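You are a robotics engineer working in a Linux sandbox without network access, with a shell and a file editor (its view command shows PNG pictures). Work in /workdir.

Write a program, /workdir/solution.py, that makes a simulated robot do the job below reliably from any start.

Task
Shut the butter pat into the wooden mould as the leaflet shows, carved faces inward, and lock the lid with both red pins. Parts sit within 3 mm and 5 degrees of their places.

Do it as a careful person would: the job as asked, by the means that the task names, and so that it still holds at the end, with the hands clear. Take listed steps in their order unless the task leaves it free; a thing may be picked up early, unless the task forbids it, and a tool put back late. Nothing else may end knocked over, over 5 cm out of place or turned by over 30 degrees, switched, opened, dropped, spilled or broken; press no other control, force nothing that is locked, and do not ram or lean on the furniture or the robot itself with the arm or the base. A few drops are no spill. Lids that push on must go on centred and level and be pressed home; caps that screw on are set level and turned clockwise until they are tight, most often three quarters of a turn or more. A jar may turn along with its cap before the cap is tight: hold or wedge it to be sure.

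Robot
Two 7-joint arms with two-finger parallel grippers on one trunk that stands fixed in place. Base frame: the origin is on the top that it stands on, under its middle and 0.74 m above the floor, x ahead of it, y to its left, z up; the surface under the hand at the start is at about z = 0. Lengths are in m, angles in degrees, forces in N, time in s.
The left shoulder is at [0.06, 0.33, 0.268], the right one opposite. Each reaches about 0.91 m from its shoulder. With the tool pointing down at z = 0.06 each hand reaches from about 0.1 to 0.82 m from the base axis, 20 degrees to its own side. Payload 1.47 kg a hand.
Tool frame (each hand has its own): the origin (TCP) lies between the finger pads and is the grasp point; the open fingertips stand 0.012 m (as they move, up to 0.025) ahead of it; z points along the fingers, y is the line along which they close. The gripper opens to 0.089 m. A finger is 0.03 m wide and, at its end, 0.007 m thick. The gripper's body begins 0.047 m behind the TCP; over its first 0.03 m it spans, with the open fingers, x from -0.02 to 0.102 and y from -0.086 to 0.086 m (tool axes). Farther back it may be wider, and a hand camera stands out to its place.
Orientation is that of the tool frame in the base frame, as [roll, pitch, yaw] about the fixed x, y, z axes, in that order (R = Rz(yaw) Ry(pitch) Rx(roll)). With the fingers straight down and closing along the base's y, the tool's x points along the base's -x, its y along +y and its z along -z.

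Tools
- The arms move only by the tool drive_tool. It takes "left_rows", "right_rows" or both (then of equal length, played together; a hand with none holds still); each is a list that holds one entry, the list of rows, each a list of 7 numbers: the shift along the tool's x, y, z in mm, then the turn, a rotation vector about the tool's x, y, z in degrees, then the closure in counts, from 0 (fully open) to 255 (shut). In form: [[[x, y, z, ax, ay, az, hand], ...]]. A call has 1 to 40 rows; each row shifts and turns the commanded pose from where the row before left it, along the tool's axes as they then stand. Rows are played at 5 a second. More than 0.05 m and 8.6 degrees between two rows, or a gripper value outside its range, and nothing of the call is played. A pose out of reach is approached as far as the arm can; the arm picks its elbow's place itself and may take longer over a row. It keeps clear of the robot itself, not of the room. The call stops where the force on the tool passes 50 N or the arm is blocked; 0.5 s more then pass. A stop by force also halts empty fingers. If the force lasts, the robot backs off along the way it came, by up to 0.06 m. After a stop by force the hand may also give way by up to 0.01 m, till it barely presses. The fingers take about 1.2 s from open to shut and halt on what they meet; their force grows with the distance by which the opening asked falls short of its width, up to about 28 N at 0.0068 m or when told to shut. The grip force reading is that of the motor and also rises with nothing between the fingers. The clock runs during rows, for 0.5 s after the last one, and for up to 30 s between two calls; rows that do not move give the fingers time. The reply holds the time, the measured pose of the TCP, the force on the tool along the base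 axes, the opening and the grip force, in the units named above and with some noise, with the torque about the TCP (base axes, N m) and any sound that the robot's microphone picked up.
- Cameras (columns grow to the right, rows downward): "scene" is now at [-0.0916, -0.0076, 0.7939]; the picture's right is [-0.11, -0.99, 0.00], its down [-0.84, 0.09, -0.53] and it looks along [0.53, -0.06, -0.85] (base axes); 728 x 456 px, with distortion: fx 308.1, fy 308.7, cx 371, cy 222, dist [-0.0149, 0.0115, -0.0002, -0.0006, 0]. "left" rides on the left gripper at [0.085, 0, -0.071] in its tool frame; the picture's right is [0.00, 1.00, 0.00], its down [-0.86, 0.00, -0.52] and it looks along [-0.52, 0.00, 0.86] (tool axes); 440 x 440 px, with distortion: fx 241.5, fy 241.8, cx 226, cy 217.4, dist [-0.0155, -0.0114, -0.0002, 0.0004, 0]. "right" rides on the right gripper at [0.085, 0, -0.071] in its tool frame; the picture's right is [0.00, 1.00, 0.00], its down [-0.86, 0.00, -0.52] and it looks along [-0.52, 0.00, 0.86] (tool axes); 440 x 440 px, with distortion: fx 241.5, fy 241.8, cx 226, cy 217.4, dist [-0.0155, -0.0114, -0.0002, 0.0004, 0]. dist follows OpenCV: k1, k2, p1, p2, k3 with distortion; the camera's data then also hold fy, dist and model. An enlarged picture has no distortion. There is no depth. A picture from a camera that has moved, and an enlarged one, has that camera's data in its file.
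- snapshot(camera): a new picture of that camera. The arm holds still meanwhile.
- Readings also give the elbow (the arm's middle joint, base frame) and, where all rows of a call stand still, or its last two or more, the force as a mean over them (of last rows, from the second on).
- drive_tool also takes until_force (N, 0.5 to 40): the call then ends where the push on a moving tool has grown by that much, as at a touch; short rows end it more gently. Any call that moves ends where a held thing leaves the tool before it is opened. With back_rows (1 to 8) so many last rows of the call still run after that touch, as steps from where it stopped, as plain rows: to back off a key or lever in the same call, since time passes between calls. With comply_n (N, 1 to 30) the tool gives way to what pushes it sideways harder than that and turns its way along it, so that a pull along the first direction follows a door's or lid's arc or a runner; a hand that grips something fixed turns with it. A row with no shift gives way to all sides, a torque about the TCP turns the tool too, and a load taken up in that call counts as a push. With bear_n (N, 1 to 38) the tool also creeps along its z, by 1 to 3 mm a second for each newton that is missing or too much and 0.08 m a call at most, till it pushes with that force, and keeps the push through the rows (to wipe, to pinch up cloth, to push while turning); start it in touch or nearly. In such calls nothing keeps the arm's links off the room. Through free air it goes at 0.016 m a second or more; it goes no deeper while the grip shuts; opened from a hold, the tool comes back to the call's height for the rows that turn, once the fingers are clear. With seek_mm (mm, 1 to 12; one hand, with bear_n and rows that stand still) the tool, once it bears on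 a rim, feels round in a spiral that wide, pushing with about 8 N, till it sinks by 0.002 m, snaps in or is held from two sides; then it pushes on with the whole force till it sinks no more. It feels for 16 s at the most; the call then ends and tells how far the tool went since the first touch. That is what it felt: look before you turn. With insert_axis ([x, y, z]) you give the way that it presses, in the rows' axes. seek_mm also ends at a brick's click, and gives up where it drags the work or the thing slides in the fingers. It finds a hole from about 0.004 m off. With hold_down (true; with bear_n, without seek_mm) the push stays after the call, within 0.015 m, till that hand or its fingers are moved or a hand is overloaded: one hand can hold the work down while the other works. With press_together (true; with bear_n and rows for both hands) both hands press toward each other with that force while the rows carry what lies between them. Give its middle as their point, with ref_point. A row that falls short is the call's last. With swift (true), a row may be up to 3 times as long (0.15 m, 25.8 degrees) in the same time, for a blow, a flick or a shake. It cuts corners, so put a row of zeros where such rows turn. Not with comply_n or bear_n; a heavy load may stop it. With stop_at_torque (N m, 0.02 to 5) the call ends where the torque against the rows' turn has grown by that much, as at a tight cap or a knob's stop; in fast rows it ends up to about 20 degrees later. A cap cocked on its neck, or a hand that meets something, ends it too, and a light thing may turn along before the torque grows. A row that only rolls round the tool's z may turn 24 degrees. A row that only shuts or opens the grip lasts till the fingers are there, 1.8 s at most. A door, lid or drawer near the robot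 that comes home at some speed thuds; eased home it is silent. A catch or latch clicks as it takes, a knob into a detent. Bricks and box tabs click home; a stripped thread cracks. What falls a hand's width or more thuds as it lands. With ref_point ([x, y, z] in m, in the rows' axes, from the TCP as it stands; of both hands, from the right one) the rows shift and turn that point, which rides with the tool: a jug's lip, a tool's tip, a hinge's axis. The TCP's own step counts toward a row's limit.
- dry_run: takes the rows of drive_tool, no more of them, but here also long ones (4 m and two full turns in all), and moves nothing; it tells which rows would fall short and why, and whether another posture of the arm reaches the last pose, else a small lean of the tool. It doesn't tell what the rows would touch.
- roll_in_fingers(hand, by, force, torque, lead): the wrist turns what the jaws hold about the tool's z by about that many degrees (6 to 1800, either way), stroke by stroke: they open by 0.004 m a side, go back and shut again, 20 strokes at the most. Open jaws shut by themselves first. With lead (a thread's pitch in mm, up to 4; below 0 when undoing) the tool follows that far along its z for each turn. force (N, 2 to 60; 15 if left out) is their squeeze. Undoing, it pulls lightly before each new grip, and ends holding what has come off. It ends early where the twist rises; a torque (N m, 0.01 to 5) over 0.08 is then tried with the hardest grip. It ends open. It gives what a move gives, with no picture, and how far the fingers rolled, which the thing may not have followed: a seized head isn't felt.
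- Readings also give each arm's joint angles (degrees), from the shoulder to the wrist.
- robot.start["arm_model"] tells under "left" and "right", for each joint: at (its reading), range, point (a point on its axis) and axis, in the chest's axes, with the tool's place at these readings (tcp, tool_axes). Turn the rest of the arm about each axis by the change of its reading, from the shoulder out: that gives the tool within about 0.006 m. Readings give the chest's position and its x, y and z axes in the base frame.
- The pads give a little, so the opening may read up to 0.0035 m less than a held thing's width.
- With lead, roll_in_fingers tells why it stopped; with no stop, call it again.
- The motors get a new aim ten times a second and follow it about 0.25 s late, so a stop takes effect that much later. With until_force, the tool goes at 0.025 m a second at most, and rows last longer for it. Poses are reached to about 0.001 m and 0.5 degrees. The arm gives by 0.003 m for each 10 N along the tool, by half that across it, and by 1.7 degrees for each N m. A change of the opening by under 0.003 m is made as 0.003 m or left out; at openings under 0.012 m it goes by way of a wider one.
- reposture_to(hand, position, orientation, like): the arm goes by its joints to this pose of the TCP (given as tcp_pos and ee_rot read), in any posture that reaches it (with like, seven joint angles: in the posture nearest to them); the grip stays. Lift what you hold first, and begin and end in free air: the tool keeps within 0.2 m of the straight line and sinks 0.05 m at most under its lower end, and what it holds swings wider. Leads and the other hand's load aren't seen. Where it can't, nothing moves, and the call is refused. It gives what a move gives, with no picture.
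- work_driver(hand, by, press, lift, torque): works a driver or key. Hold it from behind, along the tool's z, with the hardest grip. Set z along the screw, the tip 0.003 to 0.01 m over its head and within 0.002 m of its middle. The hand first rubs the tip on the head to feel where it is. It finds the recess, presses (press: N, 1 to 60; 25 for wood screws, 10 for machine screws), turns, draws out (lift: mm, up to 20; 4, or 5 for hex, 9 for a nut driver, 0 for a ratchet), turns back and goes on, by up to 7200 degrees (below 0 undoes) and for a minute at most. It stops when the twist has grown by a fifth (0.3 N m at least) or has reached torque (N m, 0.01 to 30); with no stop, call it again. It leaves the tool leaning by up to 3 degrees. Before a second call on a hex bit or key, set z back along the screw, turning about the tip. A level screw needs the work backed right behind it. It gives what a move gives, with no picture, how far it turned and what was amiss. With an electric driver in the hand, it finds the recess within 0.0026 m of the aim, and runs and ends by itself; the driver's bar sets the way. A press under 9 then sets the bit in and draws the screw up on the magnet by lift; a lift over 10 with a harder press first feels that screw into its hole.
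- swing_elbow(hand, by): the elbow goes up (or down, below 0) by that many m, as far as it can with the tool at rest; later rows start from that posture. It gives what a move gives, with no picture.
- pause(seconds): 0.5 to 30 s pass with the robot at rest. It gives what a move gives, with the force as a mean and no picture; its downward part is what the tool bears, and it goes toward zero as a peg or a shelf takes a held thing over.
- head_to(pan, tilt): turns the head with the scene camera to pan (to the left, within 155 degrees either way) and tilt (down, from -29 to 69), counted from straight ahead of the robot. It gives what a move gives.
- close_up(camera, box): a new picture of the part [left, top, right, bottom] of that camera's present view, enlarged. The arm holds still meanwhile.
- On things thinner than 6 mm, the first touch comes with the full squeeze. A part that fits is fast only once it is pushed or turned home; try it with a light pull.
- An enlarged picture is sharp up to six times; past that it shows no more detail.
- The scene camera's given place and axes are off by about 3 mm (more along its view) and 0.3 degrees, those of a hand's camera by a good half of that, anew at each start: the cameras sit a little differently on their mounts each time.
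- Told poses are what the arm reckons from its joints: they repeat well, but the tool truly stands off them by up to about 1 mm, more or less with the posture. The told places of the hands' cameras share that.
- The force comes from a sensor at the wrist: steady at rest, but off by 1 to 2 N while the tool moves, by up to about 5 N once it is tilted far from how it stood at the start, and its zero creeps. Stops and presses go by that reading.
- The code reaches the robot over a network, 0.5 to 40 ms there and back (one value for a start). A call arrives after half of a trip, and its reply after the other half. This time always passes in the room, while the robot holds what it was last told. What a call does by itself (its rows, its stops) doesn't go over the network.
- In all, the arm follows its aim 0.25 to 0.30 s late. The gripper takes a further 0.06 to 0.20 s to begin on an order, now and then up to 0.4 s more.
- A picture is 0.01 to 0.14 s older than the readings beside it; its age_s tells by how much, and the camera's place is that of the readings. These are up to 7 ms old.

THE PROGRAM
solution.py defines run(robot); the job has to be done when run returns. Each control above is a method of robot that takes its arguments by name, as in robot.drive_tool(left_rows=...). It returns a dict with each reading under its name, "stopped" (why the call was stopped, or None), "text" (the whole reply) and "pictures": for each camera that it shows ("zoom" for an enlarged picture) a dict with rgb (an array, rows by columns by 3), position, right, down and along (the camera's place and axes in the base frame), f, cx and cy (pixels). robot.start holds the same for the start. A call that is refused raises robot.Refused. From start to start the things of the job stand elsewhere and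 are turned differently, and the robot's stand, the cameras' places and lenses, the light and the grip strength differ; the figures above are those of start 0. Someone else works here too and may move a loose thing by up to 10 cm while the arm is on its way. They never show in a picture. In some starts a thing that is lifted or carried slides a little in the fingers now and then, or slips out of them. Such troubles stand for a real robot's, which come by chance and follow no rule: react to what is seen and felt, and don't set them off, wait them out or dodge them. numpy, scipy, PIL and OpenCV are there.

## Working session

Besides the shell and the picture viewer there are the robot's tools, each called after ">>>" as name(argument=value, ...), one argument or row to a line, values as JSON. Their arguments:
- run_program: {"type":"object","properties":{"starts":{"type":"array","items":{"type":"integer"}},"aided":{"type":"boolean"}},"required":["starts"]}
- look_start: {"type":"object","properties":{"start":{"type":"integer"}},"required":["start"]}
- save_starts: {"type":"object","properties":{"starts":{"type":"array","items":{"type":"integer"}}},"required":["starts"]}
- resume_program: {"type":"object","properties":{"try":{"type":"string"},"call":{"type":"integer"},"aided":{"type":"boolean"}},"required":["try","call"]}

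Start 0 reads:
clock: 0.0
left_tcp_pos: [0.384, 0.0771, 0.3506]
left_ee_rot: [-180.0, 0.0, -180.0]
left_wrist_force: [0.0, 0.0, 0.0]
left_wrist_torque: [0.0, 0.0, 0.0]
left_opening: 0.0887
left_finger_force: 0.0
left_joint angles: [39.8, -12.9, -1.6, 110.4, -0.4, 82.6, -141.7]
left_elbow: [0.05, 0.3399, 0.565]
right_tcp_pos: [0.4144, -0.2066, 0.3026]
right_ee_rot: [180.0, 0.1, 179.9]
right_wrist_force: [0.0, 0.0, 0.0]
right_wrist_torque: [0.0, 0.0, 0.0]
right_opening: 0.0887
right_finger_force: 0.0
right_joint angles: [80.1, -33.3, -47.5, 123.6, -24.2, 81.1, -138.2]
right_elbow: [0.0749, -0.4659, 0.5329]
chest position: [0.0, 0.0001, 0.268]
chest axes: [[1.0, -0.0002, 0.0], [0.0002, 1.0, 0.0], [0.0, 0.0, 1.0]]
head pan, tilt: [-6.4, 58.0]
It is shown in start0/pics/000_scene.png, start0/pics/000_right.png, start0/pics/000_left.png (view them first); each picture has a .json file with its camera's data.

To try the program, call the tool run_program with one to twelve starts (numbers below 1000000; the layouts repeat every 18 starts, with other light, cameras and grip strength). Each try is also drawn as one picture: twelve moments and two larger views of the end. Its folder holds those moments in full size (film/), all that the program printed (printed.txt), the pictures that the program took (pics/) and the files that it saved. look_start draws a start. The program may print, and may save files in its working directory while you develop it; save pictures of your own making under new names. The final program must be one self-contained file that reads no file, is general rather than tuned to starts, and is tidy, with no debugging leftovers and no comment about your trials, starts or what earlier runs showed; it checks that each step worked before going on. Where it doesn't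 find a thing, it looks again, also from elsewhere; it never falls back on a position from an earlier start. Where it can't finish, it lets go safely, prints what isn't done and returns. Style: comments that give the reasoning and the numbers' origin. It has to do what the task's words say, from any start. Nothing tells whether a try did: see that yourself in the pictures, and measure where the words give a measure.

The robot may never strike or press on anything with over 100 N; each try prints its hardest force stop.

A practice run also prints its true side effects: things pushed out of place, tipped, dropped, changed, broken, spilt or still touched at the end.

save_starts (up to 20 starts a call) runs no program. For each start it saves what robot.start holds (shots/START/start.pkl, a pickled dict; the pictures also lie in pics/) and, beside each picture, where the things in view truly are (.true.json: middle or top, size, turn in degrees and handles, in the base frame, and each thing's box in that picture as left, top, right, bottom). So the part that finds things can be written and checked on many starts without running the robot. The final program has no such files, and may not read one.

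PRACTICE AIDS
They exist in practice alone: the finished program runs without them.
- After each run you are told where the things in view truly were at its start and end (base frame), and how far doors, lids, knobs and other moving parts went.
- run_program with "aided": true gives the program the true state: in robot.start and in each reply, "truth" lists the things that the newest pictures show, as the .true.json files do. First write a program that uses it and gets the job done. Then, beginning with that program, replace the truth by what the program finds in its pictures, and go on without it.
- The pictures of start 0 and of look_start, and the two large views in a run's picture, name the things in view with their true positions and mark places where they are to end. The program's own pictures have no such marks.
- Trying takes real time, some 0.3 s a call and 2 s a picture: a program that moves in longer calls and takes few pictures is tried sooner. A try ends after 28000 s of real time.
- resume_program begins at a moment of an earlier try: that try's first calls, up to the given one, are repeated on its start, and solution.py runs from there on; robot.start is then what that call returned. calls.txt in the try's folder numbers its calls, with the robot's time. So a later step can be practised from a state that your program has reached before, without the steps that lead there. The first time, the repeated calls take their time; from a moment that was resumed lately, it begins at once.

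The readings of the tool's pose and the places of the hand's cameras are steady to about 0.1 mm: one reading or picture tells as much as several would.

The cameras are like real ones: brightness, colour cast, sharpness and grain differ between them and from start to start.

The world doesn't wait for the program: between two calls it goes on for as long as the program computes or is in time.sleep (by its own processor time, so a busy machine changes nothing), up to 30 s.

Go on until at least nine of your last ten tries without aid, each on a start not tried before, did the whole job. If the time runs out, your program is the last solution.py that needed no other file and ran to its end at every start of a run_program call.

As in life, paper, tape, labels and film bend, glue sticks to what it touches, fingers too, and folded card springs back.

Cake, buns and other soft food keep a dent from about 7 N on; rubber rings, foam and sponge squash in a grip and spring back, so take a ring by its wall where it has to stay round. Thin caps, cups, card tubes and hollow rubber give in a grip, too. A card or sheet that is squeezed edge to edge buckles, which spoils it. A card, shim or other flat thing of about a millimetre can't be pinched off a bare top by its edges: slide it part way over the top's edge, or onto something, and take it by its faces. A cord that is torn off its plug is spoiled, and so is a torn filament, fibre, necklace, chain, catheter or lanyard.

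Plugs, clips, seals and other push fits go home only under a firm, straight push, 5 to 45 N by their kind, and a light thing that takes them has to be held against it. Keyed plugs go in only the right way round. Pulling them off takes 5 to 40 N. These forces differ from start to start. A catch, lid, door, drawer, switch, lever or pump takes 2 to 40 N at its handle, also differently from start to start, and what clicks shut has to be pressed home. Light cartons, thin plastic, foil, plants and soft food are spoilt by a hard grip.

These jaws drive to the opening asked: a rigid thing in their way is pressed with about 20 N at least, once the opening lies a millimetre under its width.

```bash
cd /workdir; ls -laR . | head -50; cat start0/pics/*.json; nproc; free -g
```

```text
.:
total 16
drwxr-xr-x  4 agent agent 4096 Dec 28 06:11 .
drwxr-xr-x 22 root  root  4096 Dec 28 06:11 ..
drwxr-xr-x  2 agent agent 4096 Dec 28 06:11 pics
drwxr-xr-x  3 agent agent 4096 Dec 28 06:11 start0

./pics:
total 8
drwxr-xr-x 2 agent agent 4096 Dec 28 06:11 .
drwxr-xr-x 4 agent agent 4096 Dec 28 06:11 ..

./start0:
total 12
drwxr-xr-x 3 agent agent 4096 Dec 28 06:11 .
drwxr-xr-x 4 agent agent 4096 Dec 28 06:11 ..
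drwxr-xr-x 2 agent agent 4096 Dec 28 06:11 pics

./start0/pics:
total 1036
drwxr-xr-x 2 agent agent   4096 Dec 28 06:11 .
drwxr-xr-x 3 agent agent   4096 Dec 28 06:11 ..
-rw-r--r-- 1 agent agent    275 Jan  1  1970 000_left.json
-rw-r--r-- 1 agent agent 288849 Jan  1  1970 000_left.png
-rw-r--r-- 1 agent agent    277 Jan  1  1970 000_right.json
-rw-r--r-- 1 agent agent 247833 Jan  1  1970 000_right.png
-rw-r--r-- 1 agent agent    280 Jan  1  1970 000_scene.json
-rw-r--r-- 1 agent agent 495704 Jan  1  1970 000_scene.png
{"position": [0.2988, 0.0782, 0.4207], "right": [0.0002, 1.0, 0.0006], "down": [0.8565, -0.0005, 0.5162], "along": [0.5162, 0.0004, -0.8565], "f": 241.5, "cx": 226.0, "cy": 217.4, "fy": 241.8, "dist": [-0.0155, -0.0114, -0.0002, 0.0004, 0], "model": "radial", "age_s": 0.023}{"position": [0.3291, -0.2056, 0.372], "right": [0.0014, 1.0, -0.0002], "down": [0.8555, -0.0011, 0.5178], "along": [0.5178, -0.0009, -0.8555], "f": 241.5, "cx": 226.0, "cy": 217.4, "fy": 241.8, "dist": [-0.0155, -0.0114, -0.0002, 0.0004, 0], "model": "radial", "age_s": 0.027}{"position": [-0.0916, -0.0076, 0.7939], "right": [-0.1116, -0.9938, 0.0], "down": [-0.8429, 0.0946, -0.5296], "along": [0.5263, -0.0591, -0.8482], "f": 308.1, "cx": 371.0, "cy": 222.0, "fy": 308.7, "dist": [-0.0149, 0.0115, -0.0002, -0.0006, 0], "model": "radial", "age_s": 0.02}2
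               total        used        free      shared  buff/cache   available
Mem:               3           0           3           0           0           3
Swap:              0           0           0
```

View /workdir/start0/pics/000_scene.png

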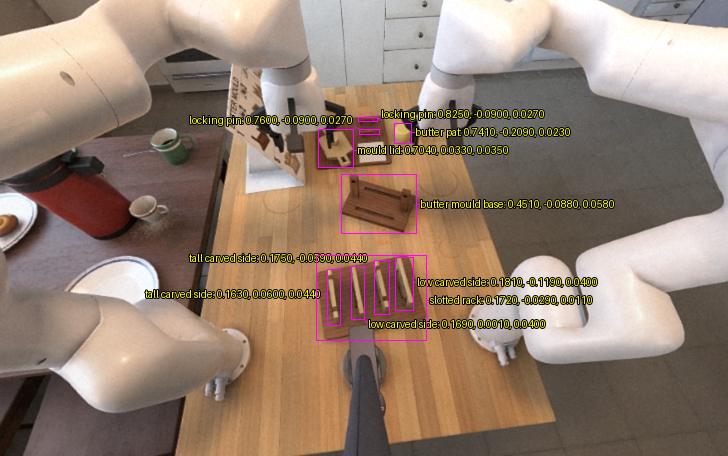

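View /workdir/start0/pics/000_right.png

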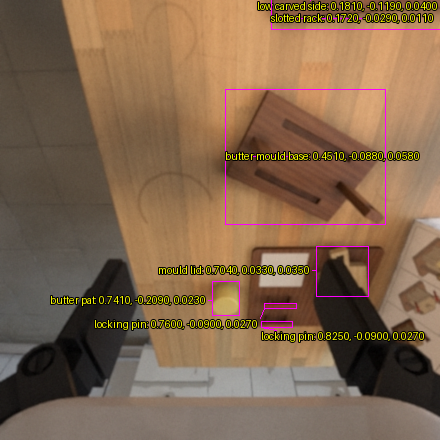

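View /workdir/start0/pics/000_left.png

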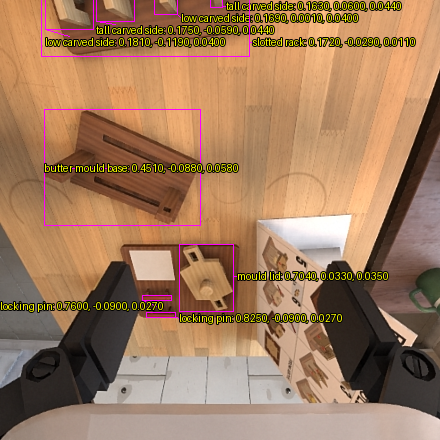

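>>> save_starts(
  starts=[0,1,2,3,4,5,6,7,8,9,10,11,12,13,14,15,16,17],
)

```text
shots/0: start.pkl, pics/000_scene.true.json, pics/000_right.true.json, pics/000_left.true.json
shots/1: start.pkl, pics/000_scene.true.json, pics/000_right.true.json, pics/000_left.true.json
shots/2: start.pkl, pics/000_scene.true.json, pics/000_right.true.json, pics/000_left.true.json
shots/3: start.pkl, pics/000_scene.true.json, pics/000_right.true.json, pics/000_left.true.json
shots/4: start.pkl, pics/000_scene.true.json, pics/000_right.true.json, pics/000_left.true.json
shots/5: start.pkl, pics/000_scene.true.json, pics/000_right.true.json, pics/000_left.true.json
shots/6: start.pkl, pics/000_scene.true.json, pics/000_right.true.json, pics/000_left.true.json
shots/7: start.pkl, pics/000_scene.true.json, pics/000_right.true.json, pics/000_left.true.json
shots/8: start.pkl, pics/000_scene.true.json, pics/000_right.true.json, pics/000_left.true.json
shots/9: start.pkl, pics/000_scene.true.json, pics/000_right.true.json, pics/000_left.true.json
shots/10: start.pkl, pics/000_scene.true.json, pics/000_right.true.json, pics/000_left.true.json
shots/11: start.pkl, pics/000_scene.true.json, pics/000_right.true.json, pics/000_left.true.json
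shots/12: start.pkl, pics/000_scene.true.json, pics/000_right.true.json, pics/000_left.true.json
shots/13: start.pkl, pics/000_scene.true.json, pics/000_right.true.json, pics/000_left.true.json
shots/14: start.pkl, pics/000_scene.true.json, pics/000_right.true.json, pics/000_left.true.json
shots/15: start.pkl, pics/000_scene.true.json, pics/000_right.true.json, pics/000_left.true.json
shots/16: start.pkl, pics/000_scene.true.json, pics/000_right.true.json, pics/000_left.true.json
shots/17: start.pkl, pics/000_scene.true.json, pics/000_right.true.json, pics/000_left.true.json
```

```bash
cd /workdir; ls -R shots | head -40; cat shots/0/pics/*scene.true.json; python3 -c "
import pickle
d=pickle.load(open('shots/0/start.pkl','rb'))
for k,v in d.items():
    if k!='pictures': print(k,':',v)
print({k:list(v.keys()) for k,v in d['pictures'].items()})
"; python3 --version; pip list 2>/dev/null
```

```text
shots:
0
1
10
11
12
13
14
15
16
17
2
3
4
5
6
7
8
9

shots/0:
pics
start.pkl

shots/0/pics:
000_left.json
000_left.png
000_left.true.json
000_right.json
000_right.png
000_right.true.json
000_scene.json
000_scene.png
000_scene.true.json

shots/1:
pics
start.pkl

shots/1/pics:
{"time_s": 0.0, "things": [{"name": "butter mould base", "centre": [0.451, -0.088, 0.058], "size": [0.2, 0.132, 0.115], "yaw": 64.0, "tilt": 0, "foot_top_z": [0.0, 0.115], "box": [341, 174, 416, 233]}, {"name": "tall carved side", "centre": [0.163, 0.06, 0.044], "size": [0.12, 0.01, 0.068], "yaw": 6.0, "tilt": 0, "foot_top_z": [0.01, 0.078], "box": [327, 269, 340, 325]}, {"name": "low carved side", "centre": [0.169, 0.001, 0.04], "size": [0.12, 0.01, 0.06], "yaw": 6.0, "tilt": 0, "foot_top_z": [0.01, 0.07], "box": [351, 266, 364, 319]}, {"name": "tall carved side", "centre": [0.175, -0.059, 0.044], "size":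 [0.12, 0.01, 0.068], "yaw": 6.0, "tilt": 0, "foot_top_z": [0.01, 0.078], "box": [374, 260, 389, 314]}, {"name": "low carved side", "centre": [0.181, -0.119, 0.04], "size": [0.12, 0.01, 0.06], "yaw": 6.0, "tilt": 0, "foot_top_z": [0.01, 0.07], "box": [395, 257, 413, 310]}, {"name": "butter pat", "centre": [0.741, -0.209, 0.023], "size": [0.056, 0.056, 0.046], "yaw": 172.0, "tilt": 0, "foot_top_z": [0.0, 0.046], "box": [394, 123, 411, 143]}, {"name": "mould lid", "centre": [0.704, 0.033, 0.035], "size": [0.2, 0.092, 0.05], "yaw": -161.0, "tilt": 0, "foot_top_z": [0.01, 0.06], "box": [318, 129, 353, 167]}, {"name": "locking pin", "centre": [0.76, -0.09, 0.027], "size": [0.01, 0.07, 0.01], "yaw": 0.0, "tilt": 0, "foot_top_z": [0.022, 0.032], "box": [359, 129, 379, 134]}, {"name": "locking pin", "centre": [0.825, -0.09, 0.027], "size": [0.01, 0.07, 0.01], "yaw": 0.0, "tilt": 0, "foot_top_z": [0.022, 0.032], "box": [358, 117, 377, 121]}, {"name": "slotted rack", "centre": [0.172, -0.029, 0.011], "size": [0.18, 0.26, 0.022], "yaw": 6.0, "tilt": 0, "foot_top_z": [0.0, 0.022], "box": [316, 255, 426, 340]}]}stopped : None
text : clock: 0.0
left_tcp_pos: [0.384, 0.0771, 0.3506]
left_ee_rot: [-180.0, 0.0, -180.0]
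left_wrist_force: [0.0, 0.0, 0.0]
left_wrist_torque: [0.0, 0.0, 0.0]
left_opening: 0.0887
left_finger_force: 0.0
left_joint angles: [39.8, -12.9, -1.6, 110.4, -0.4, 82.6, -141.7]
left_elbow: [0.05, 0.3399, 0.565]
right_tcp_pos: [0.4144, -0.2066, 0.3026]
right_ee_rot: [180.0, 0.1, 179.9]
right_wrist_force: [0.0, 0.0, 0.0]
right_wrist_torque: [0.0, 0.0, 0.0]
right_opening: 0.0887
right_finger_force: 0.0
right_joint angles: [80.1, -33.3, -47.5, 123.6, -24.2, 81.1, -138.2]
right_elbow: [0.0749, -0.4659, 0.5329]
chest position: [0.0, 0.0001, 0.268]
chest axes: [[1.0, -0.0002, 0.0], [0.0002, 1.0, 0.0], [0.0, 0.0, 1.0]]
head pan, tilt: [-6.4, 58.0]
clock : 0.0
left_tcp_pos : [0.384, 0.0771, 0.3506]
left_ee_rot : [-180.0, 0.0, -180.0]
left_wrist_force : [0.0, 0.0, 0.0]
left_wrist_torque : [0.0, 0.0, 0.0]
left_opening : 0.0887
left_finger_force : 0.0
left_joint angles : [39.8, -12.9, -1.6, 110.4, -0.4, 82.6, -141.7]
left_elbow : [0.05, 0.3399, 0.565]
right_tcp_pos : [0.4144, -0.2066, 0.3026]
right_ee_rot : [180.0, 0.1, 179.9]
right_wrist_force : [0.0, 0.0, 0.0]
right_wrist_torque : [0.0, 0.0, 0.0]
right_opening : 0.0887
right_finger_force : 0.0
right_joint angles : [80.1, -33.3, -47.5, 123.6, -24.2, 81.1, -138.2]
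right_elbow : [0.0749, -0.4659, 0.5329]
chest position : [0.0, 0.0001, 0.268]
chest axes : [[1.0, -0.0002, 0.0], [0.0002, 1.0, 0.0], [0.0, 0.0, 1.0]]
head pan, tilt : [-6.4, 58.0]
arm_model : {'left': {'at': [39.81, -12.94, -1.59, 110.43, -0.36, 82.56, -141.73], 'range': [[-175.0, 175.0], [-116.0, 118.0], [-175.0, 175.0], [-3.0, 181.0], [-175.0, 175.0], [-95.0, 178.0], [-175.0, 175.0]], 'point': [[0.06, 0.33, 0.0], [0.06, 0.33, 0.0], [0.0096, 0.372, 0.2856], [0.0498, 0.3404, 0.2973], [0.3245, 0.124, 0.3295], [0.3245, 0.124, 0.3295], [0.3841, 0.077, 0.2325]], 'axis': [[0.0, 0.0, -1.0], [0.6402, 0.7682, 0.0], [0.172, -0.1434, -0.9746], [0.6192, 0.7852, -0.0062], [-0.778, 0.6146, 0.1304], [0.6199, 0.7847, 0.0001], [0.0007, -0.0007, 1.0]], 'slides': [False, False, False, False, False, False, False], 'tcp': [0.384, 0.0771, 0.0827], 'tool_axes': [[-1.0, 0.0006, 0.0007], [0.0006, 1.0, 0.0007], [-0.0007, 0.0007, -1.0]]}, 'right': {'at': [80.09, -33.26, -47.46, 123.65, -24.2, 81.07, -138.19], 'range': [[-175.0, 175.0], [-116.0, 118.0], [-175.0, 175.0], [-3.0, 181.0], [-175.0, 175.0], [-95.0, 178.0], [-175.0, 175.0]], 'point': [[0.06, -0.33, 0.0], [0.06, -0.33, 0.0], [0.0323, -0.4883, 0.245], [0.0756, -0.4657, 0.2645], [0.3574, -0.257, 0.2814], [0.3574, -0.257, 0.2814], [0.4142, -0.2064, 0.1845]], 'axis': [[0.0, 0.0, 1.0], [-0.9851, 0.1721, 0.0], [-0.0944, -0.5403, 0.8362], [-0.56, 0.7233, 0.4041], [0.7375, 0.6574, -0.1546], [-0.6655, 0.7464, -0.0009], [0.0011, -0.0002, -1.0]], 'slides': [False, False, False, False, False, False, False], 'tcp': [0.4144, -0.2064, 0.0347], 'tool_axes': [[-1.0, 0.0016, -0.0011], [0.0016, 1.0, -0.0002], [0.0011, -0.0002, -1.0]]}}
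{'scene': ['position', 'right', 'down', 'along', 'f', 'cx', 'cy', 'fy', 'dist', 'model', 'age_s', 'rgb'], 'right': ['position', 'right', 'down', 'along', 'f', 'cx', 'cy', 'fy', 'dist', 'model', 'age_s', 'rgb'], 'left': ['position', 'right', 'down', 'along', 'f', 'cx', 'cy', 'fy', 'dist', 'model', 'age_s', 'rgb']}
Python 3.13.15
```

```bash
cd /workdir; cat > tab.py <<'E'
import json,pickle,glob
for s in range(18):
    d=pickle.load(open(f'shots/{s}/start.pkl','rb'))
    print('==',s,d['left_tcp_pos'],d['left_ee_rot'],d['right_tcp_pos'],d['right_ee_rot'],d['head pan, tilt'],d['chest position'])
    seen={}
    for c in ['scene','left','right']:
        for t in json.load(open(f'shots/{s}/pics/000_{c}.true.json'))['things']:
            seen[(t['name'],tuple(t['centre']))]=t
    for t in seen.values():
        print('   ',t['name'],t['centre'],t['size'],t['yaw'],t['foot_top_z'], {k:v for k,v in t.items() if k not in ('name','centre','size','yaw','foot_top_z','box','tilt')} or '')
E
python3 tab.py; python3 -c "
import numpy,scipy,cv2,PIL;print(numpy.__version__,scipy.__version__,cv2.__version__,PIL.__version__)
import matplotlib"
```

```text
== 0 [0.384, 0.0771, 0.3506] [-180.0, 0.0, -180.0] [0.4144, -0.2066, 0.3026] [180.0, 0.1, 179.9] [-6.4, 58.0] [0.0, 0.0001, 0.268]
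    butter mould base [0.451, -0.088, 0.058] [0.2, 0.132, 0.115] 64.0 [0.0, 0.115] 
    tall carved side [0.163, 0.06, 0.044] [0.12, 0.01, 0.068] 6.0 [0.01, 0.078] 
    low carved side [0.169, 0.001, 0.04] [0.12, 0.01, 0.06] 6.0 [0.01, 0.07] 
    tall carved side [0.175, -0.059, 0.044] [0.12, 0.01, 0.068] 6.0 [0.01, 0.078] 
    low carved side [0.181, -0.119, 0.04] [0.12, 0.01, 0.06] 6.0 [0.01, 0.07] 
    butter pat [0.741, -0.209, 0.023] [0.056, 0.056, 0.046] 172.0 [0.0, 0.046] 
    mould lid [0.704, 0.033, 0.035] [0.2, 0.092, 0.05] -161.0 [0.01, 0.06] 
    locking pin [0.76, -0.09, 0.027] [0.01, 0.07, 0.01] 0.0 [0.022, 0.032] 
    locking pin [0.825, -0.09, 0.027] [0.01, 0.07, 0.01] 0.0 [0.022, 0.032] 
    slotted rack [0.172, -0.029, 0.011] [0.18, 0.26, 0.022] 6.0 [0.0, 0.022] 
== 1 [0.379, 0.266, 0.3002] [-180.0, 0.0, 180.0] [0.4545, -0.0877, 0.2513] [180.0, 0.0, 179.9] [1.2, 61.2] [-0.0002, -0.0001, 0.2679]
    butter mould base [0.255, 0.103, 0.058] [0.2, 0.132, 0.115] 31.0 [0.0, 0.115] 
    tall carved side [0.361, 0.339, 0.044] [0.12, 0.01, 0.068] -101.0 [0.01, 0.078] 
    low carved side [0.302, 0.35, 0.04] [0.12, 0.01, 0.06] -101.0 [0.01, 0.07] 
    tall carved side [0.243, 0.362, 0.044] [0.12, 0.01, 0.068] -101.0 [0.01, 0.078] 
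    low carved side [0.185, 0.374, 0.04] [0.12, 0.01, 0.06] -101.0 [0.01, 0.07] 
    butter pat [0.181, -0.175, 0.033] [0.056, 0.056, 0.046] 62.0 [0.01, 0.056] 
    mould lid [0.322, -0.288, 0.035] [0.2, 0.092, 0.05] 81.0 [0.01, 0.06] 
    locking pin [0.197, -0.251, 0.027] [0.01, 0.07, 0.01] -88.0 [0.022, 0.032] 
    locking pin [0.199, -0.316, 0.027] [0.01, 0.07, 0.01] -88.0 [0.022, 0.032] 
    butter mould leaflet [0.552, -0.258, 0.133] [0.42, 0.193, 0.265] -91.0 [0.0, 0.265] 
    slotted rack [0.273, 0.356, 0.011] [0.18, 0.26, 0.022] -101.0 [0.0, 0.022] 
    butter board [0.261, -0.229, 0.013] [0.24, 0.26, 0.026] -88.0 [0.0, 0.026] 
== 2 [0.3515, 0.301, 0.3265] [180.0, 0.0, 180.0] [0.4608, -0.0329, 0.2669] [180.0, -0.2, 179.8] [2.4, 62.8] [0.0, 0.0003, 0.2681]
    butter mould base [0.245, 0.144, 0.058] [0.2, 0.132, 0.115] 6.0 [0.0, 0.115] 
    tall carved side [0.411, 0.366, 0.044] [0.12, 0.01, 0.068] -102.0 [0.01, 0.078] 
    low carved side [0.353, 0.378, 0.04] [0.12, 0.01, 0.06] -102.0 [0.01, 0.07] 
    tall carved side [0.294, 0.391, 0.044] [0.12, 0.01, 0.068] -102.0 [0.01, 0.078] 
    low carved side [0.235, 0.403, 0.04] [0.12, 0.01, 0.06] -102.0 [0.01, 0.07] 
    butter pat [0.188, -0.134, 0.033] [0.056, 0.056, 0.046] -70.0 [0.01, 0.056] 
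    mould lid [0.358, -0.283, 0.035] [0.2, 0.092, 0.05] -107.0 [0.01, 0.06] 
    locking pin [0.229, -0.192, 0.027] [0.01, 0.07, 0.01] -90.0 [0.022, 0.032] 
    locking pin [0.229, -0.257, 0.027] [0.01, 0.07, 0.01] -90.0 [0.022, 0.032] 
    butter mould leaflet [0.572, -0.184, 0.133] [0.42, 0.193, 0.265] -91.0 [0.0, 0.265] 
    slotted rack [0.323, 0.385, 0.011] [0.18, 0.26, 0.022] -102.0 [0.0, 0.022] 
    butter board [0.294, -0.171, 0.013] [0.24, 0.26, 0.026] -90.0 [0.0, 0.026] 
== 3 [0.4231, 0.3461, 0.2453] [-179.9, 0.0, 180.0] [0.3874, -0.0558, 0.3122] [-180.0, 0.0, -180.0] [11.2, 63.0] [0.0001, 0.0002, 0.2681]
    butter mould base [0.284, 0.156, 0.058] [0.2, 0.132, 0.115] -174.0 [0.0, 0.115] 
    tall carved side [0.41, 0.401, 0.044] [0.12, 0.01, 0.068] -106.0 [0.01, 0.078] 
    low carved side [0.352, 0.418, 0.04] [0.12, 0.01, 0.06] -106.0 [0.01, 0.07] 
    tall carved side [0.294, 0.435, 0.044] [0.12, 0.01, 0.068] -106.0 [0.01, 0.078] 
    low carved side [0.237, 0.452, 0.04] [0.12, 0.01, 0.06] -106.0 [0.01, 0.07] 
    butter pat [0.184, -0.123, 0.03] [0.056, 0.056, 0.046] 154.0 [-0.001, 0.06] 
    mould lid [0.388, -0.282, 0.035] [0.2, 0.092, 0.05] 67.0 [0.01, 0.06] 
    locking pin [0.238, -0.235, 0.027] [0.01, 0.07, 0.01] -105.0 [0.022, 0.032] 
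    locking pin [0.222, -0.298, 0.027] [0.01, 0.07, 0.01] -105.0 [0.022, 0.032] 
    slotted rack [0.323, 0.427, 0.011] [0.18, 0.26, 0.022] -106.0 [0.0, 0.022] 
    butter board [0.306, -0.232, 0.013] [0.24, 0.26, 0.026] -105.0 [0.0, 0.026] 
    butter mould leaflet [0.613, -0.278, 0.133] [0.42, 0.193, 0.265] -85.0 [0.0, 0.265] 
== 4 [0.371, 0.1267, 0.3377] [-180.0, -0.1, -180.0] [0.4187, -0.2924, 0.2735] [-180.0, 0.0, -180.0] [-10.3, 58.2] [-0.0, -0.0001, 0.268]
    butter mould base [0.476, -0.148, 0.058] [0.2, 0.132, 0.115] 129.0 [0.0, 0.115] 
    tall carved side [0.173, 0.06, 0.044] [0.12, 0.01, 0.068] -5.0 [0.01, 0.078] 
    low carved side [0.168, 0.0, 0.04] [0.12, 0.01, 0.06] -5.0 [0.01, 0.07] 
    tall carved side [0.162, -0.06, 0.044] [0.12, 0.01, 0.068] -5.0 [0.01, 0.078] 
    low carved side [0.157, -0.12, 0.04] [0.12, 0.01, 0.06] -5.0 [0.01, 0.07] 
    butter pat [0.739, -0.207, 0.023] [0.056, 0.056, 0.046] -39.0 [0.0, 0.046] 
    mould lid [0.719, 0.071, 0.035] [0.2, 0.092, 0.05] 172.0 [0.01, 0.06] 
    locking pin [0.76, -0.09, 0.027] [0.01, 0.07, 0.01] 0.0 [0.022, 0.032] 
    locking pin [0.825, -0.09, 0.027] [0.01, 0.07, 0.01] 0.0 [0.022, 0.032] 
    slotted rack [0.165, -0.03, 0.011] [0.18, 0.26, 0.022] -5.0 [0.0, 0.022] 
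== 5 [0.4294, 0.3178, 0.2895] [-179.8, 0.1, -179.9] [0.3897, -0.0389, 0.3252] [-180.0, 0.1, 179.9] [6.5, 63.2] [0.0001, -0.0, 0.268]
    butter mould base [0.196, 0.143, 0.058] [0.2, 0.132, 0.115] -67.0 [0.0, 0.115] 
    tall carved side [0.414, 0.416, 0.044] [0.12, 0.01, 0.068] -77.0 [0.01, 0.078] 
    low carved side [0.356, 0.403, 0.04] [0.12, 0.01, 0.06] -77.0 [0.01, 0.07] 
    tall carved side [0.297, 0.389, 0.044] [0.12, 0.01, 0.068] -77.0 [0.01, 0.078] 
    low carved side [0.239, 0.376, 0.04] [0.12, 0.01, 0.06] -77.0 [0.01, 0.07] 
    butter pat [0.195, -0.111, 0.033] [0.056, 0.056, 0.046] -100.0 [0.01, 0.056] 
    mould lid [0.36, -0.294, 0.035] [0.2, 0.092, 0.05] -88.0 [0.01, 0.06] 
    locking pin [0.236, -0.209, 0.027] [0.01, 0.07, 0.01] -85.0 [0.022, 0.032] 
    locking pin [0.241, -0.274, 0.027] [0.01, 0.07, 0.01] -85.0 [0.022, 0.032] 
    slotted rack [0.327, 0.396, 0.011] [0.18, 0.26, 0.022] -77.0 [0.0, 0.022] 
    butter mould leaflet [0.607, -0.15, 0.133] [0.42, 0.193, 0.265] -87.0 [0.0, 0.265] 
    butter board [0.299, -0.184, 0.013] [0.24, 0.26, 0.026] -85.0 [0.0, 0.026] 
== 6 [0.4293, 0.1726, 0.2586] [180.0, -0.1, -180.0] [0.4215, -0.1911, 0.3058] [179.9, 0.0, 179.9] [-12.0, 59.3] [0.0, 0.0001, 0.268]
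    butter mould base [0.471, -0.037, 0.058] [0.2, 0.132, 0.115] 106.0 [0.0, 0.115] 
    tall carved side [0.159, 0.063, 0.044] [0.12, 0.01, 0.068] 7.0 [0.01, 0.078] 
    low carved side [0.166, 0.004, 0.04] [0.12, 0.01, 0.06] 7.0 [0.01, 0.07] 
    tall carved side [0.173, -0.056, 0.044] [0.12, 0.01, 0.068] 7.0 [0.01, 0.078] 
    low carved side [0.18, -0.116, 0.04] [0.12, 0.01, 0.06] 7.0 [0.01, 0.07] 
    butter pat [0.741, -0.207, 0.029] [0.056, 0.056, 0.046] 19.0 [-0.001, 0.058] 
    mould lid [0.701, 0.043, 0.035] [0.2, 0.092, 0.05] -170.0 [0.01, 0.06] 
    locking pin [0.783, -0.116, 0.027] [0.01, 0.07, 0.01] 5.0 [0.022, 0.032] 
    locking pin [0.848, -0.11, 0.027] [0.01, 0.07, 0.01] 5.0 [0.022, 0.032] 
    butter mould leaflet [0.787, 0.233, 0.133] [0.42, 0.193, 0.265] 4.0 [0.0, 0.265] 
    slotted rack [0.17, -0.026, 0.011] [0.18, 0.26, 0.022] 7.0 [0.0, 0.022] 
== 7 [0.381, 0.2625, 0.3033] [-180.0, 0.0, 180.0] [0.3902, -0.0304, 0.2862] [180.0, -0.1, 179.9] [2.3, 61.4] [0.0, 0.0001, 0.2682]
    butter mould base [0.332, 0.118, 0.058] [0.2, 0.132, 0.115] -17.0 [0.0, 0.115] 
    tall carved side [0.415, 0.37, 0.044] [0.12, 0.01, 0.068] -90.0 [0.01, 0.078] 
    low carved side [0.355, 0.37, 0.04] [0.12, 0.01, 0.06] -90.0 [0.01, 0.07] 
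    tall carved side [0.295, 0.37, 0.044] [0.12, 0.01, 0.068] -90.0 [0.01, 0.078] 
    low carved side [0.235, 0.37, 0.04] [0.12, 0.01, 0.06] -90.0 [0.01, 0.07] 
    butter pat [0.181, -0.151, 0.03] [0.056, 0.056, 0.046] -125.0 [-0.003, 0.063] 
    mould lid [0.359, -0.257, 0.035] [0.2, 0.092, 0.05] 87.0 [0.01, 0.06] 
    locking pin [0.26, -0.21, 0.027] [0.01, 0.07, 0.01] -90.0 [0.022, 0.032] 
    locking pin [0.26, -0.275, 0.027] [0.01, 0.07, 0.01] -90.0 [0.022, 0.032] 
    slotted rack [0.325, 0.37, 0.011] [0.18, 0.26, 0.022] -90.0 [0.0, 0.022] 
    butter board [0.325, -0.19, 0.013] [0.24, 0.26, 0.026] -90.0 [0.0, 0.026] 
    butter mould leaflet [0.63, -0.26, 0.133] [0.42, 0.193, 0.265] -90.0 [0.0, 0.265] 
== 8 [0.4468, 0.1194, 0.2563] [-179.9, 0.1, -179.9] [0.4311, -0.2459, 0.3532] [179.8, 0.0, 179.7] [-11.9, 59.5] [-0.0001, -0.0, 0.268]
    butter mould base [0.418, -0.075, 0.058] [0.2, 0.132, 0.115] 106.0 [0.0, 0.115] 
    tall carved side [0.168, 0.064, 0.044] [0.12, 0.01, 0.068] 1.0 [0.01, 0.078] 
    low carved side [0.169, 0.004, 0.04] [0.12, 0.01, 0.06] 1.0 [0.01, 0.07] 
    tall carved side [0.17, -0.056, 0.044] [0.12, 0.01, 0.068] 1.0 [0.01, 0.078] 
    low carved side [0.171, -0.116, 0.04] [0.12, 0.01, 0.06] 1.0 [0.01, 0.07] 
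    butter pat [0.689, -0.285, 0.023] [0.056, 0.056, 0.046] 91.0 [0.0, 0.046] 
    mould lid [0.655, 0.011, 0.035] [0.2, 0.092, 0.05] -112.0 [0.01, 0.06] 
    locking pin [0.774, -0.093, 0.027] [0.01, 0.07, 0.01] 1.0 [0.022, 0.032] 
    locking pin [0.839, -0.092, 0.027] [0.01, 0.07, 0.01] 1.0 [0.022, 0.032] 
    slotted rack [0.17, -0.026, 0.011] [0.18, 0.26, 0.022] 1.0 [0.0, 0.022] 
    butter board [0.752, -0.029, 0.013] [0.24, 0.26, 0.026] 1.0 [0.0, 0.026] 
    butter mould leaflet [0.832, 0.27, 0.133] [0.42, 0.193, 0.265] 6.0 [0.0, 0.265] 
== 9 [0.3835, 0.2595, 0.3234] [-179.9, 0.3, -179.8] [0.3766, -0.1079, 0.3232] [-180.0, 0.0, 179.9] [3.3, 64.8] [0.0001, 0.0001, 0.2679]
    butter mould base [0.243, 0.094, 0.058] [0.2, 0.132, 0.115] -162.0 [0.0, 0.115] 
    tall carved side [0.406, 0.337, 0.044] [0.12, 0.01, 0.068] -109.0 [0.01, 0.078] 
    low carved side [0.349, 0.356, 0.04] [0.12, 0.01, 0.06] -109.0 [0.01, 0.07] 
    tall carved side [0.292, 0.375, 0.044] [0.12, 0.01, 0.068] -109.0 [0.01, 0.078] 
    low carved side [0.236, 0.394, 0.04] [0.12, 0.01, 0.06] -109.0 [0.01, 0.07] 
    butter pat [0.118, -0.119, 0.023] [0.056, 0.056, 0.046] -36.0 [0.0, 0.046] 
    mould lid [0.39, -0.301, 0.035] [0.2, 0.092, 0.05] -113.0 [0.01, 0.06] 
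    locking pin [0.26, -0.21, 0.027] [0.01, 0.07, 0.01] -90.0 [0.022, 0.032] 
    locking pin [0.26, -0.275, 0.027] [0.01, 0.07, 0.01] -90.0 [0.022, 0.032] 
    butter board [0.325, -0.19, 0.013] [0.24, 0.26, 0.026] -90.0 [0.0, 0.026] 
    slotted rack [0.321, 0.366, 0.011] [0.18, 0.26, 0.022] -109.0 [0.0, 0.022] 
    butter mould leaflet [0.603, -0.255, 0.133] [0.42, 0.193, 0.265] -85.0 [0.0, 0.265] 
== 10 [0.377, 0.2691, 0.3008] [180.0, 0.2, -179.9] [0.3867, -0.064, 0.3193] [-180.0, 0.0, -180.0] [11.2, 65.7] [0.0001, 0.0001, 0.2678]
    butter mould base [0.281, 0.127, 0.058] [0.2, 0.132, 0.115] 0.0 [0.0, 0.115] 
    tall carved side [0.408, 0.405, 0.044] [0.12, 0.01, 0.068] -78.0 [0.01, 0.078] 
    low carved side [0.349, 0.392, 0.04] [0.12, 0.01, 0.06] -78.0 [0.01, 0.07] 
    tall carved side [0.29, 0.379, 0.044] [0.12, 0.01, 0.068] -78.0 [0.01, 0.078] 
    low carved side [0.232, 0.366, 0.04] [0.12, 0.01, 0.06] -78.0 [0.01, 0.07] 
    butter pat [0.077, -0.119, 0.023] [0.056, 0.056, 0.046] -140.0 [0.0, 0.046] 
    mould lid [0.38, -0.261, 0.035] [0.2, 0.092, 0.05] -83.0 [0.01, 0.06] 
    locking pin [0.26, -0.21, 0.027] [0.01, 0.07, 0.01] -90.0 [0.022, 0.032] 
    locking pin [0.26, -0.275, 0.027] [0.01, 0.07, 0.01] -90.0 [0.022, 0.032] 
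    slotted rack [0.32, 0.386, 0.011] [0.18, 0.26, 0.022] -78.0 [0.0, 0.022] 
    butter board [0.325, -0.19, 0.013] [0.24, 0.26, 0.026] -90.0 [0.0, 0.026] 
    butter mould leaflet [0.573, -0.252, 0.133] [0.42, 0.193, 0.265] -91.0 [0.0, 0.265] 
== 11 [0.4363, 0.1559, 0.247] [179.9, 0.0, 179.9] [0.411, -0.2123, 0.2686] [-180.0, 0.0, 180.0] [-20.9, 55.6] [0.0, 0.0002, 0.2681]
    butter mould base [0.456, -0.097, 0.058] [0.2, 0.132, 0.115] -101.0 [0.0, 0.115] 
    tall carved side [0.212, 0.068, 0.044] [0.12, 0.01, 0.068] -3.0 [0.01, 0.078] 
    low carved side [0.209, 0.008, 0.04] [0.12, 0.01, 0.06] -3.0 [0.01, 0.07] 
    tall carved side [0.205, -0.052, 0.044] [0.12, 0.01, 0.068] -3.0 [0.01, 0.078] 
    low carved side [0.202, -0.111, 0.04] [0.12, 0.01, 0.06] -3.0 [0.01, 0.07] 
    butter pat [0.718, -0.207, 0.023] [0.056, 0.056, 0.046] -177.0 [0.0, 0.046] 
    mould lid [0.679, 0.079, 0.035] [0.2, 0.092, 0.05] 175.0 [0.01, 0.06] 
    locking pin [0.76, -0.09, 0.027] [0.01, 0.07, 0.01] 0.0 [0.022, 0.032] 
    locking pin [0.825, -0.09, 0.027] [0.01, 0.07, 0.01] 0.0 [0.022, 0.032] 
    slotted rack [0.207, -0.022, 0.011] [0.18, 0.26, 0.022] -3.0 [0.0, 0.022] 
    butter board [0.74, -0.025, 0.013] [0.24, 0.26, 0.026] 0.0 [0.0, 0.026] 
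== 12 [0.4338, 0.3119, 0.2805] [180.0, 0.0, 180.0] [0.3881, -0.0503, 0.3245] [-180.0, -0.1, 180.0] [3.9, 65.7] [0.0, 0.0002, 0.2679]
    butter mould base [0.215, 0.111, 0.058] [0.2, 0.132, 0.115] 11.0 [0.0, 0.115] 
    tall carved side [0.357, 0.4, 0.044] [0.12, 0.01, 0.068] -74.0 [0.01, 0.078] 
    low carved side [0.3, 0.384, 0.04] [0.12, 0.01, 0.06] -74.0 [0.01, 0.07] 
    tall carved side [0.242, 0.368, 0.044] [0.12, 0.01, 0.068] -74.0 [0.01, 0.078] 
    low carved side [0.184, 0.351, 0.04] [0.12, 0.01, 0.06] -74.0 [0.01, 0.07] 
    butter pat [0.128, -0.166, 0.029] [0.056, 0.056, 0.046] 149.0 [-0.003, 0.061] 
    mould lid [0.341, -0.338, 0.035] [0.2, 0.092, 0.05] 88.0 [0.01, 0.06] 
    locking pin [0.21, -0.26, 0.027] [0.01, 0.07, 0.01] -90.0 [0.022, 0.032] 
    locking pin [0.21, -0.325, 0.027] [0.01, 0.07, 0.01] -90.0 [0.022, 0.032] 
    slotted rack [0.271, 0.376, 0.011] [0.18, 0.26, 0.022] -74.0 [0.0, 0.022] 
    butter mould leaflet [0.567, -0.28, 0.133] [0.42, 0.193, 0.265] -87.0 [0.0, 0.265] 
    butter board [0.275, -0.24, 0.013] [0.24, 0.26, 0.026] -90.0 [0.0, 0.026] 
== 13 [0.4628, -0.0025, 0.2674] [-180.0, 0.0, 180.0] [0.0684, -0.7305, 0.2925] [-180.0, 0.0, 180.0] [-26.3, 60.2] [0.0001, 0.0001, 0.2682]
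    butter mould base [0.325, -0.252, 0.058] [0.2, 0.132, 0.115] -35.0 [0.0, 0.115] 
    tall carved side [0.414, 0.136, 0.044] [0.12, 0.01, 0.068] -80.0 [0.01, 0.078] 
    low carved side [0.355, 0.126, 0.04] [0.12, 0.01, 0.06] -80.0 [0.01, 0.07] 
    tall carved side [0.296, 0.116, 0.044] [0.12, 0.01, 0.068] -80.0 [0.01, 0.078] 
    low carved side [0.237, 0.105, 0.04] [0.12, 0.01, 0.06] -80.0 [0.01, 0.07] 
    butter pat [0.19, -0.504, 0.033] [0.056, 0.056, 0.046] -153.0 [0.01, 0.056] 
    mould lid [0.373, -0.526, 0.035] [0.2, 0.092, 0.05] -80.0 [0.01, 0.06] 
    locking pin [0.253, -0.567, 0.027] [0.01, 0.07, 0.01] -80.0 [0.022, 0.032] 
    locking pin [0.264, -0.631, 0.027] [0.01, 0.07, 0.01] -80.0 [0.022, 0.032] 
    slotted rack [0.326, 0.121, 0.011] [0.18, 0.26, 0.022] -80.0 [0.0, 0.022] 
    butter board [0.314, -0.536, 0.013] [0.24, 0.26, 0.026] -80.0 [0.0, 0.026] 
== 14 [0.4406, 0.1414, 0.2704] [180.0, -0.1, -180.0] [0.4234, -0.2655, 0.2939] [180.0, 0.0, 179.9] [-25.8, 54.4] [-0.0, -0.0001, 0.268]
    butter mould base [0.414, -0.116, 0.058] [0.2, 0.132, 0.115] 120.0 [0.0, 0.115] 
    tall carved side [0.183, 0.061, 0.044] [0.12, 0.01, 0.068] -4.0 [0.01, 0.078] 
    low carved side [0.179, 0.001, 0.04] [0.12, 0.01, 0.06] -4.0 [0.01, 0.07] 
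    tall carved side [0.175, -0.058, 0.044] [0.12, 0.01, 0.068] -4.0 [0.01, 0.078] 
    low carved side [0.171, -0.118, 0.04] [0.12, 0.01, 0.06] -4.0 [0.01, 0.07] 
    butter pat [0.716, -0.273, 0.023] [0.056, 0.056, 0.046] 78.0 [0.0, 0.046] 
    mould lid [0.659, 0.018, 0.035] [0.2, 0.092, 0.05] -1.0 [0.01, 0.06] 
    locking pin [0.76, -0.09, 0.027] [0.01, 0.07, 0.01] 0.0 [0.022, 0.032] 
    locking pin [0.825, -0.09, 0.027] [0.01, 0.07, 0.01] 0.0 [0.022, 0.032] 
    butter mould leaflet [0.77, 0.226, 0.133] [0.42, 0.193, 0.265] -2.0 [0.0, 0.265] 
    slotted rack [0.177, -0.028, 0.011] [0.18, 0.26, 0.022] -4.0 [0.0, 0.022] 
    butter board [0.74, -0.025, 0.013] [0.24, 0.26, 0.026] 0.0 [0.0, 0.026] 
== 15 [0.4282, 0.3182, 0.2496] [180.0, -0.1, 179.9] [0.4588, -0.0604, 0.2538] [-180.0, 0.0, -180.0] [1.8, 64.2] [-0.0, -0.0, 0.268]
    butter mould base [0.193, 0.116, 0.058] [0.2, 0.132, 0.115] 123.0 [0.0, 0.115] 
    tall carved side [0.416, 0.357, 0.044] [0.12, 0.01, 0.068] -87.0 [0.01, 0.078] 
    low carved side [0.356, 0.354, 0.04] [0.12, 0.01, 0.06] -87.0 [0.01, 0.07] 
    tall carved side [0.296, 0.351, 0.044] [0.12, 0.01, 0.068] -87.0 [0.01, 0.078] 
    low carved side [0.236, 0.347, 0.04] [0.12, 0.01, 0.06] -87.0 [0.01, 0.07] 
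    butter pat [0.154, -0.198, 0.023] [0.056, 0.056, 0.046] 1.0 [0.0, 0.046] 
    mould lid [0.424, -0.242, 0.035] [0.2, 0.092, 0.05] -82.0 [0.01, 0.06] 
    locking pin [0.26, -0.21, 0.027] [0.01, 0.07, 0.01] -90.0 [0.022, 0.032] 
    locking pin [0.26, -0.275, 0.027] [0.01, 0.07, 0.01] -90.0 [0.022, 0.032] 
    slotted rack [0.326, 0.352, 0.011] [0.18, 0.26, 0.022] -87.0 [0.0, 0.022] 
    butter mould leaflet [0.609, -0.253, 0.133] [0.42, 0.193, 0.265] -92.0 [0.0, 0.265] 
    butter board [0.325, -0.19, 0.013] [0.24, 0.26, 0.026] -90.0 [0.0, 0.026] 
== 16 [0.2866, 0.6603, 0.2559] [180.0, 0.0, 179.9] [0.3849, -0.0697, 0.2946] [-179.9, 0.0, -180.0] [-1.1, 62.4] [0.0002, -0.0001, 0.2682]
    butter mould base [0.293, 0.131, 0.058] [0.2, 0.132, 0.115] -167.0 [0.0, 0.115] 
    tall carved side [0.418, 0.385, 0.044] [0.12, 0.01, 0.068] -83.0 [0.01, 0.078] 
    low carved side [0.358, 0.378, 0.04] [0.12, 0.01, 0.06] -83.0 [0.01, 0.07] 
    tall carved side [0.299, 0.37, 0.044] [0.12, 0.01, 0.068] -83.0 [0.01, 0.078] 
    low carved side [0.239, 0.362, 0.04] [0.12, 0.01, 0.06] -83.0 [0.01, 0.07] 
    butter pat [0.203, -0.161, 0.033] [0.056, 0.056, 0.046] -124.0 [0.01, 0.056] 
    mould lid [0.359, -0.299, 0.035] [0.2, 0.092, 0.05] -103.0 [0.01, 0.06] 
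    locking pin [0.242, -0.237, 0.027] [0.01, 0.07, 0.01] -98.0 [0.022, 0.032] 
    locking pin [0.233, -0.302, 0.027] [0.01, 0.07, 0.01] -98.0 [0.022, 0.032] 
    butter board [0.309, -0.226, 0.013] [0.24, 0.26, 0.026] -98.0 [0.0, 0.026] 
    butter mould leaflet [0.63, -0.219, 0.133] [0.42, 0.193, 0.265] -93.0 [0.0, 0.265] 
    slotted rack [0.328, 0.374, 0.011] [0.18, 0.26, 0.022] -83.0 [0.0, 0.022] 
== 17 [0.4628, -0.0047, 0.3049] [-180.0, 0.0, 180.0] [0.0681, -0.7306, 0.3332] [179.9, 0.0, -180.0] [-13.7, 64.7] [0.0001, -0.0, 0.268]
    butter mould base [0.2, -0.105, 0.058] [0.2, 0.132, 0.115] 109.0 [0.0, 0.115] 
    tall carved side [0.365, 0.162, 0.044] [0.12, 0.01, 0.068] -83.0 [0.01, 0.078] 
    low carved side [0.305, 0.155, 0.04] [0.12, 0.01, 0.06] -83.0 [0.01, 0.07] 
    tall carved side [0.245, 0.148, 0.044] [0.12, 0.01, 0.068] -83.0 [0.01, 0.078] 
    low carved side [0.186, 0.141, 0.04] [0.12, 0.01, 0.06] -83.0 [0.01, 0.07] 
    butter pat [0.175, -0.409, 0.033] [0.056, 0.056, 0.046] 7.0 [0.01, 0.056] 
    mould lid [0.307, -0.343, 0.033] [0.2, 0.092, 0.05] 78.0 [-0.011, 0.077] 
    locking pin [0.197, -0.487, 0.027] [0.01, 0.07, 0.01] -95.0 [0.022, 0.032] 
    locking pin [0.191, -0.551, 0.027] [0.01, 0.07, 0.01] -95.0 [0.022, 0.032] 
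    slotted rack [0.275, 0.151, 0.011] [0.18, 0.26, 0.022] -83.0 [0.0, 0.022] 
2.3.5 1.16.1 4.12.0 12.3.0Traceback (most recent call last):
  File "<string>", line 3, in <module>
    import matplotlib
ModuleNotFoundError: No module named 'matplotlib'
```

```bash
cd /workdir; python3 -c "
from PIL import Image
for k in range(3):
    M=Image.new('RGB',(728*2,456*3))
    for i in range(6):
        M.paste(Image.open(f'shots/{k*6+i}/pics/000_scene.png'),((i%2)*728,(i//2)*456))
    M.save(f'pics/m{k}.png')
"
```

```text
(no output)
```

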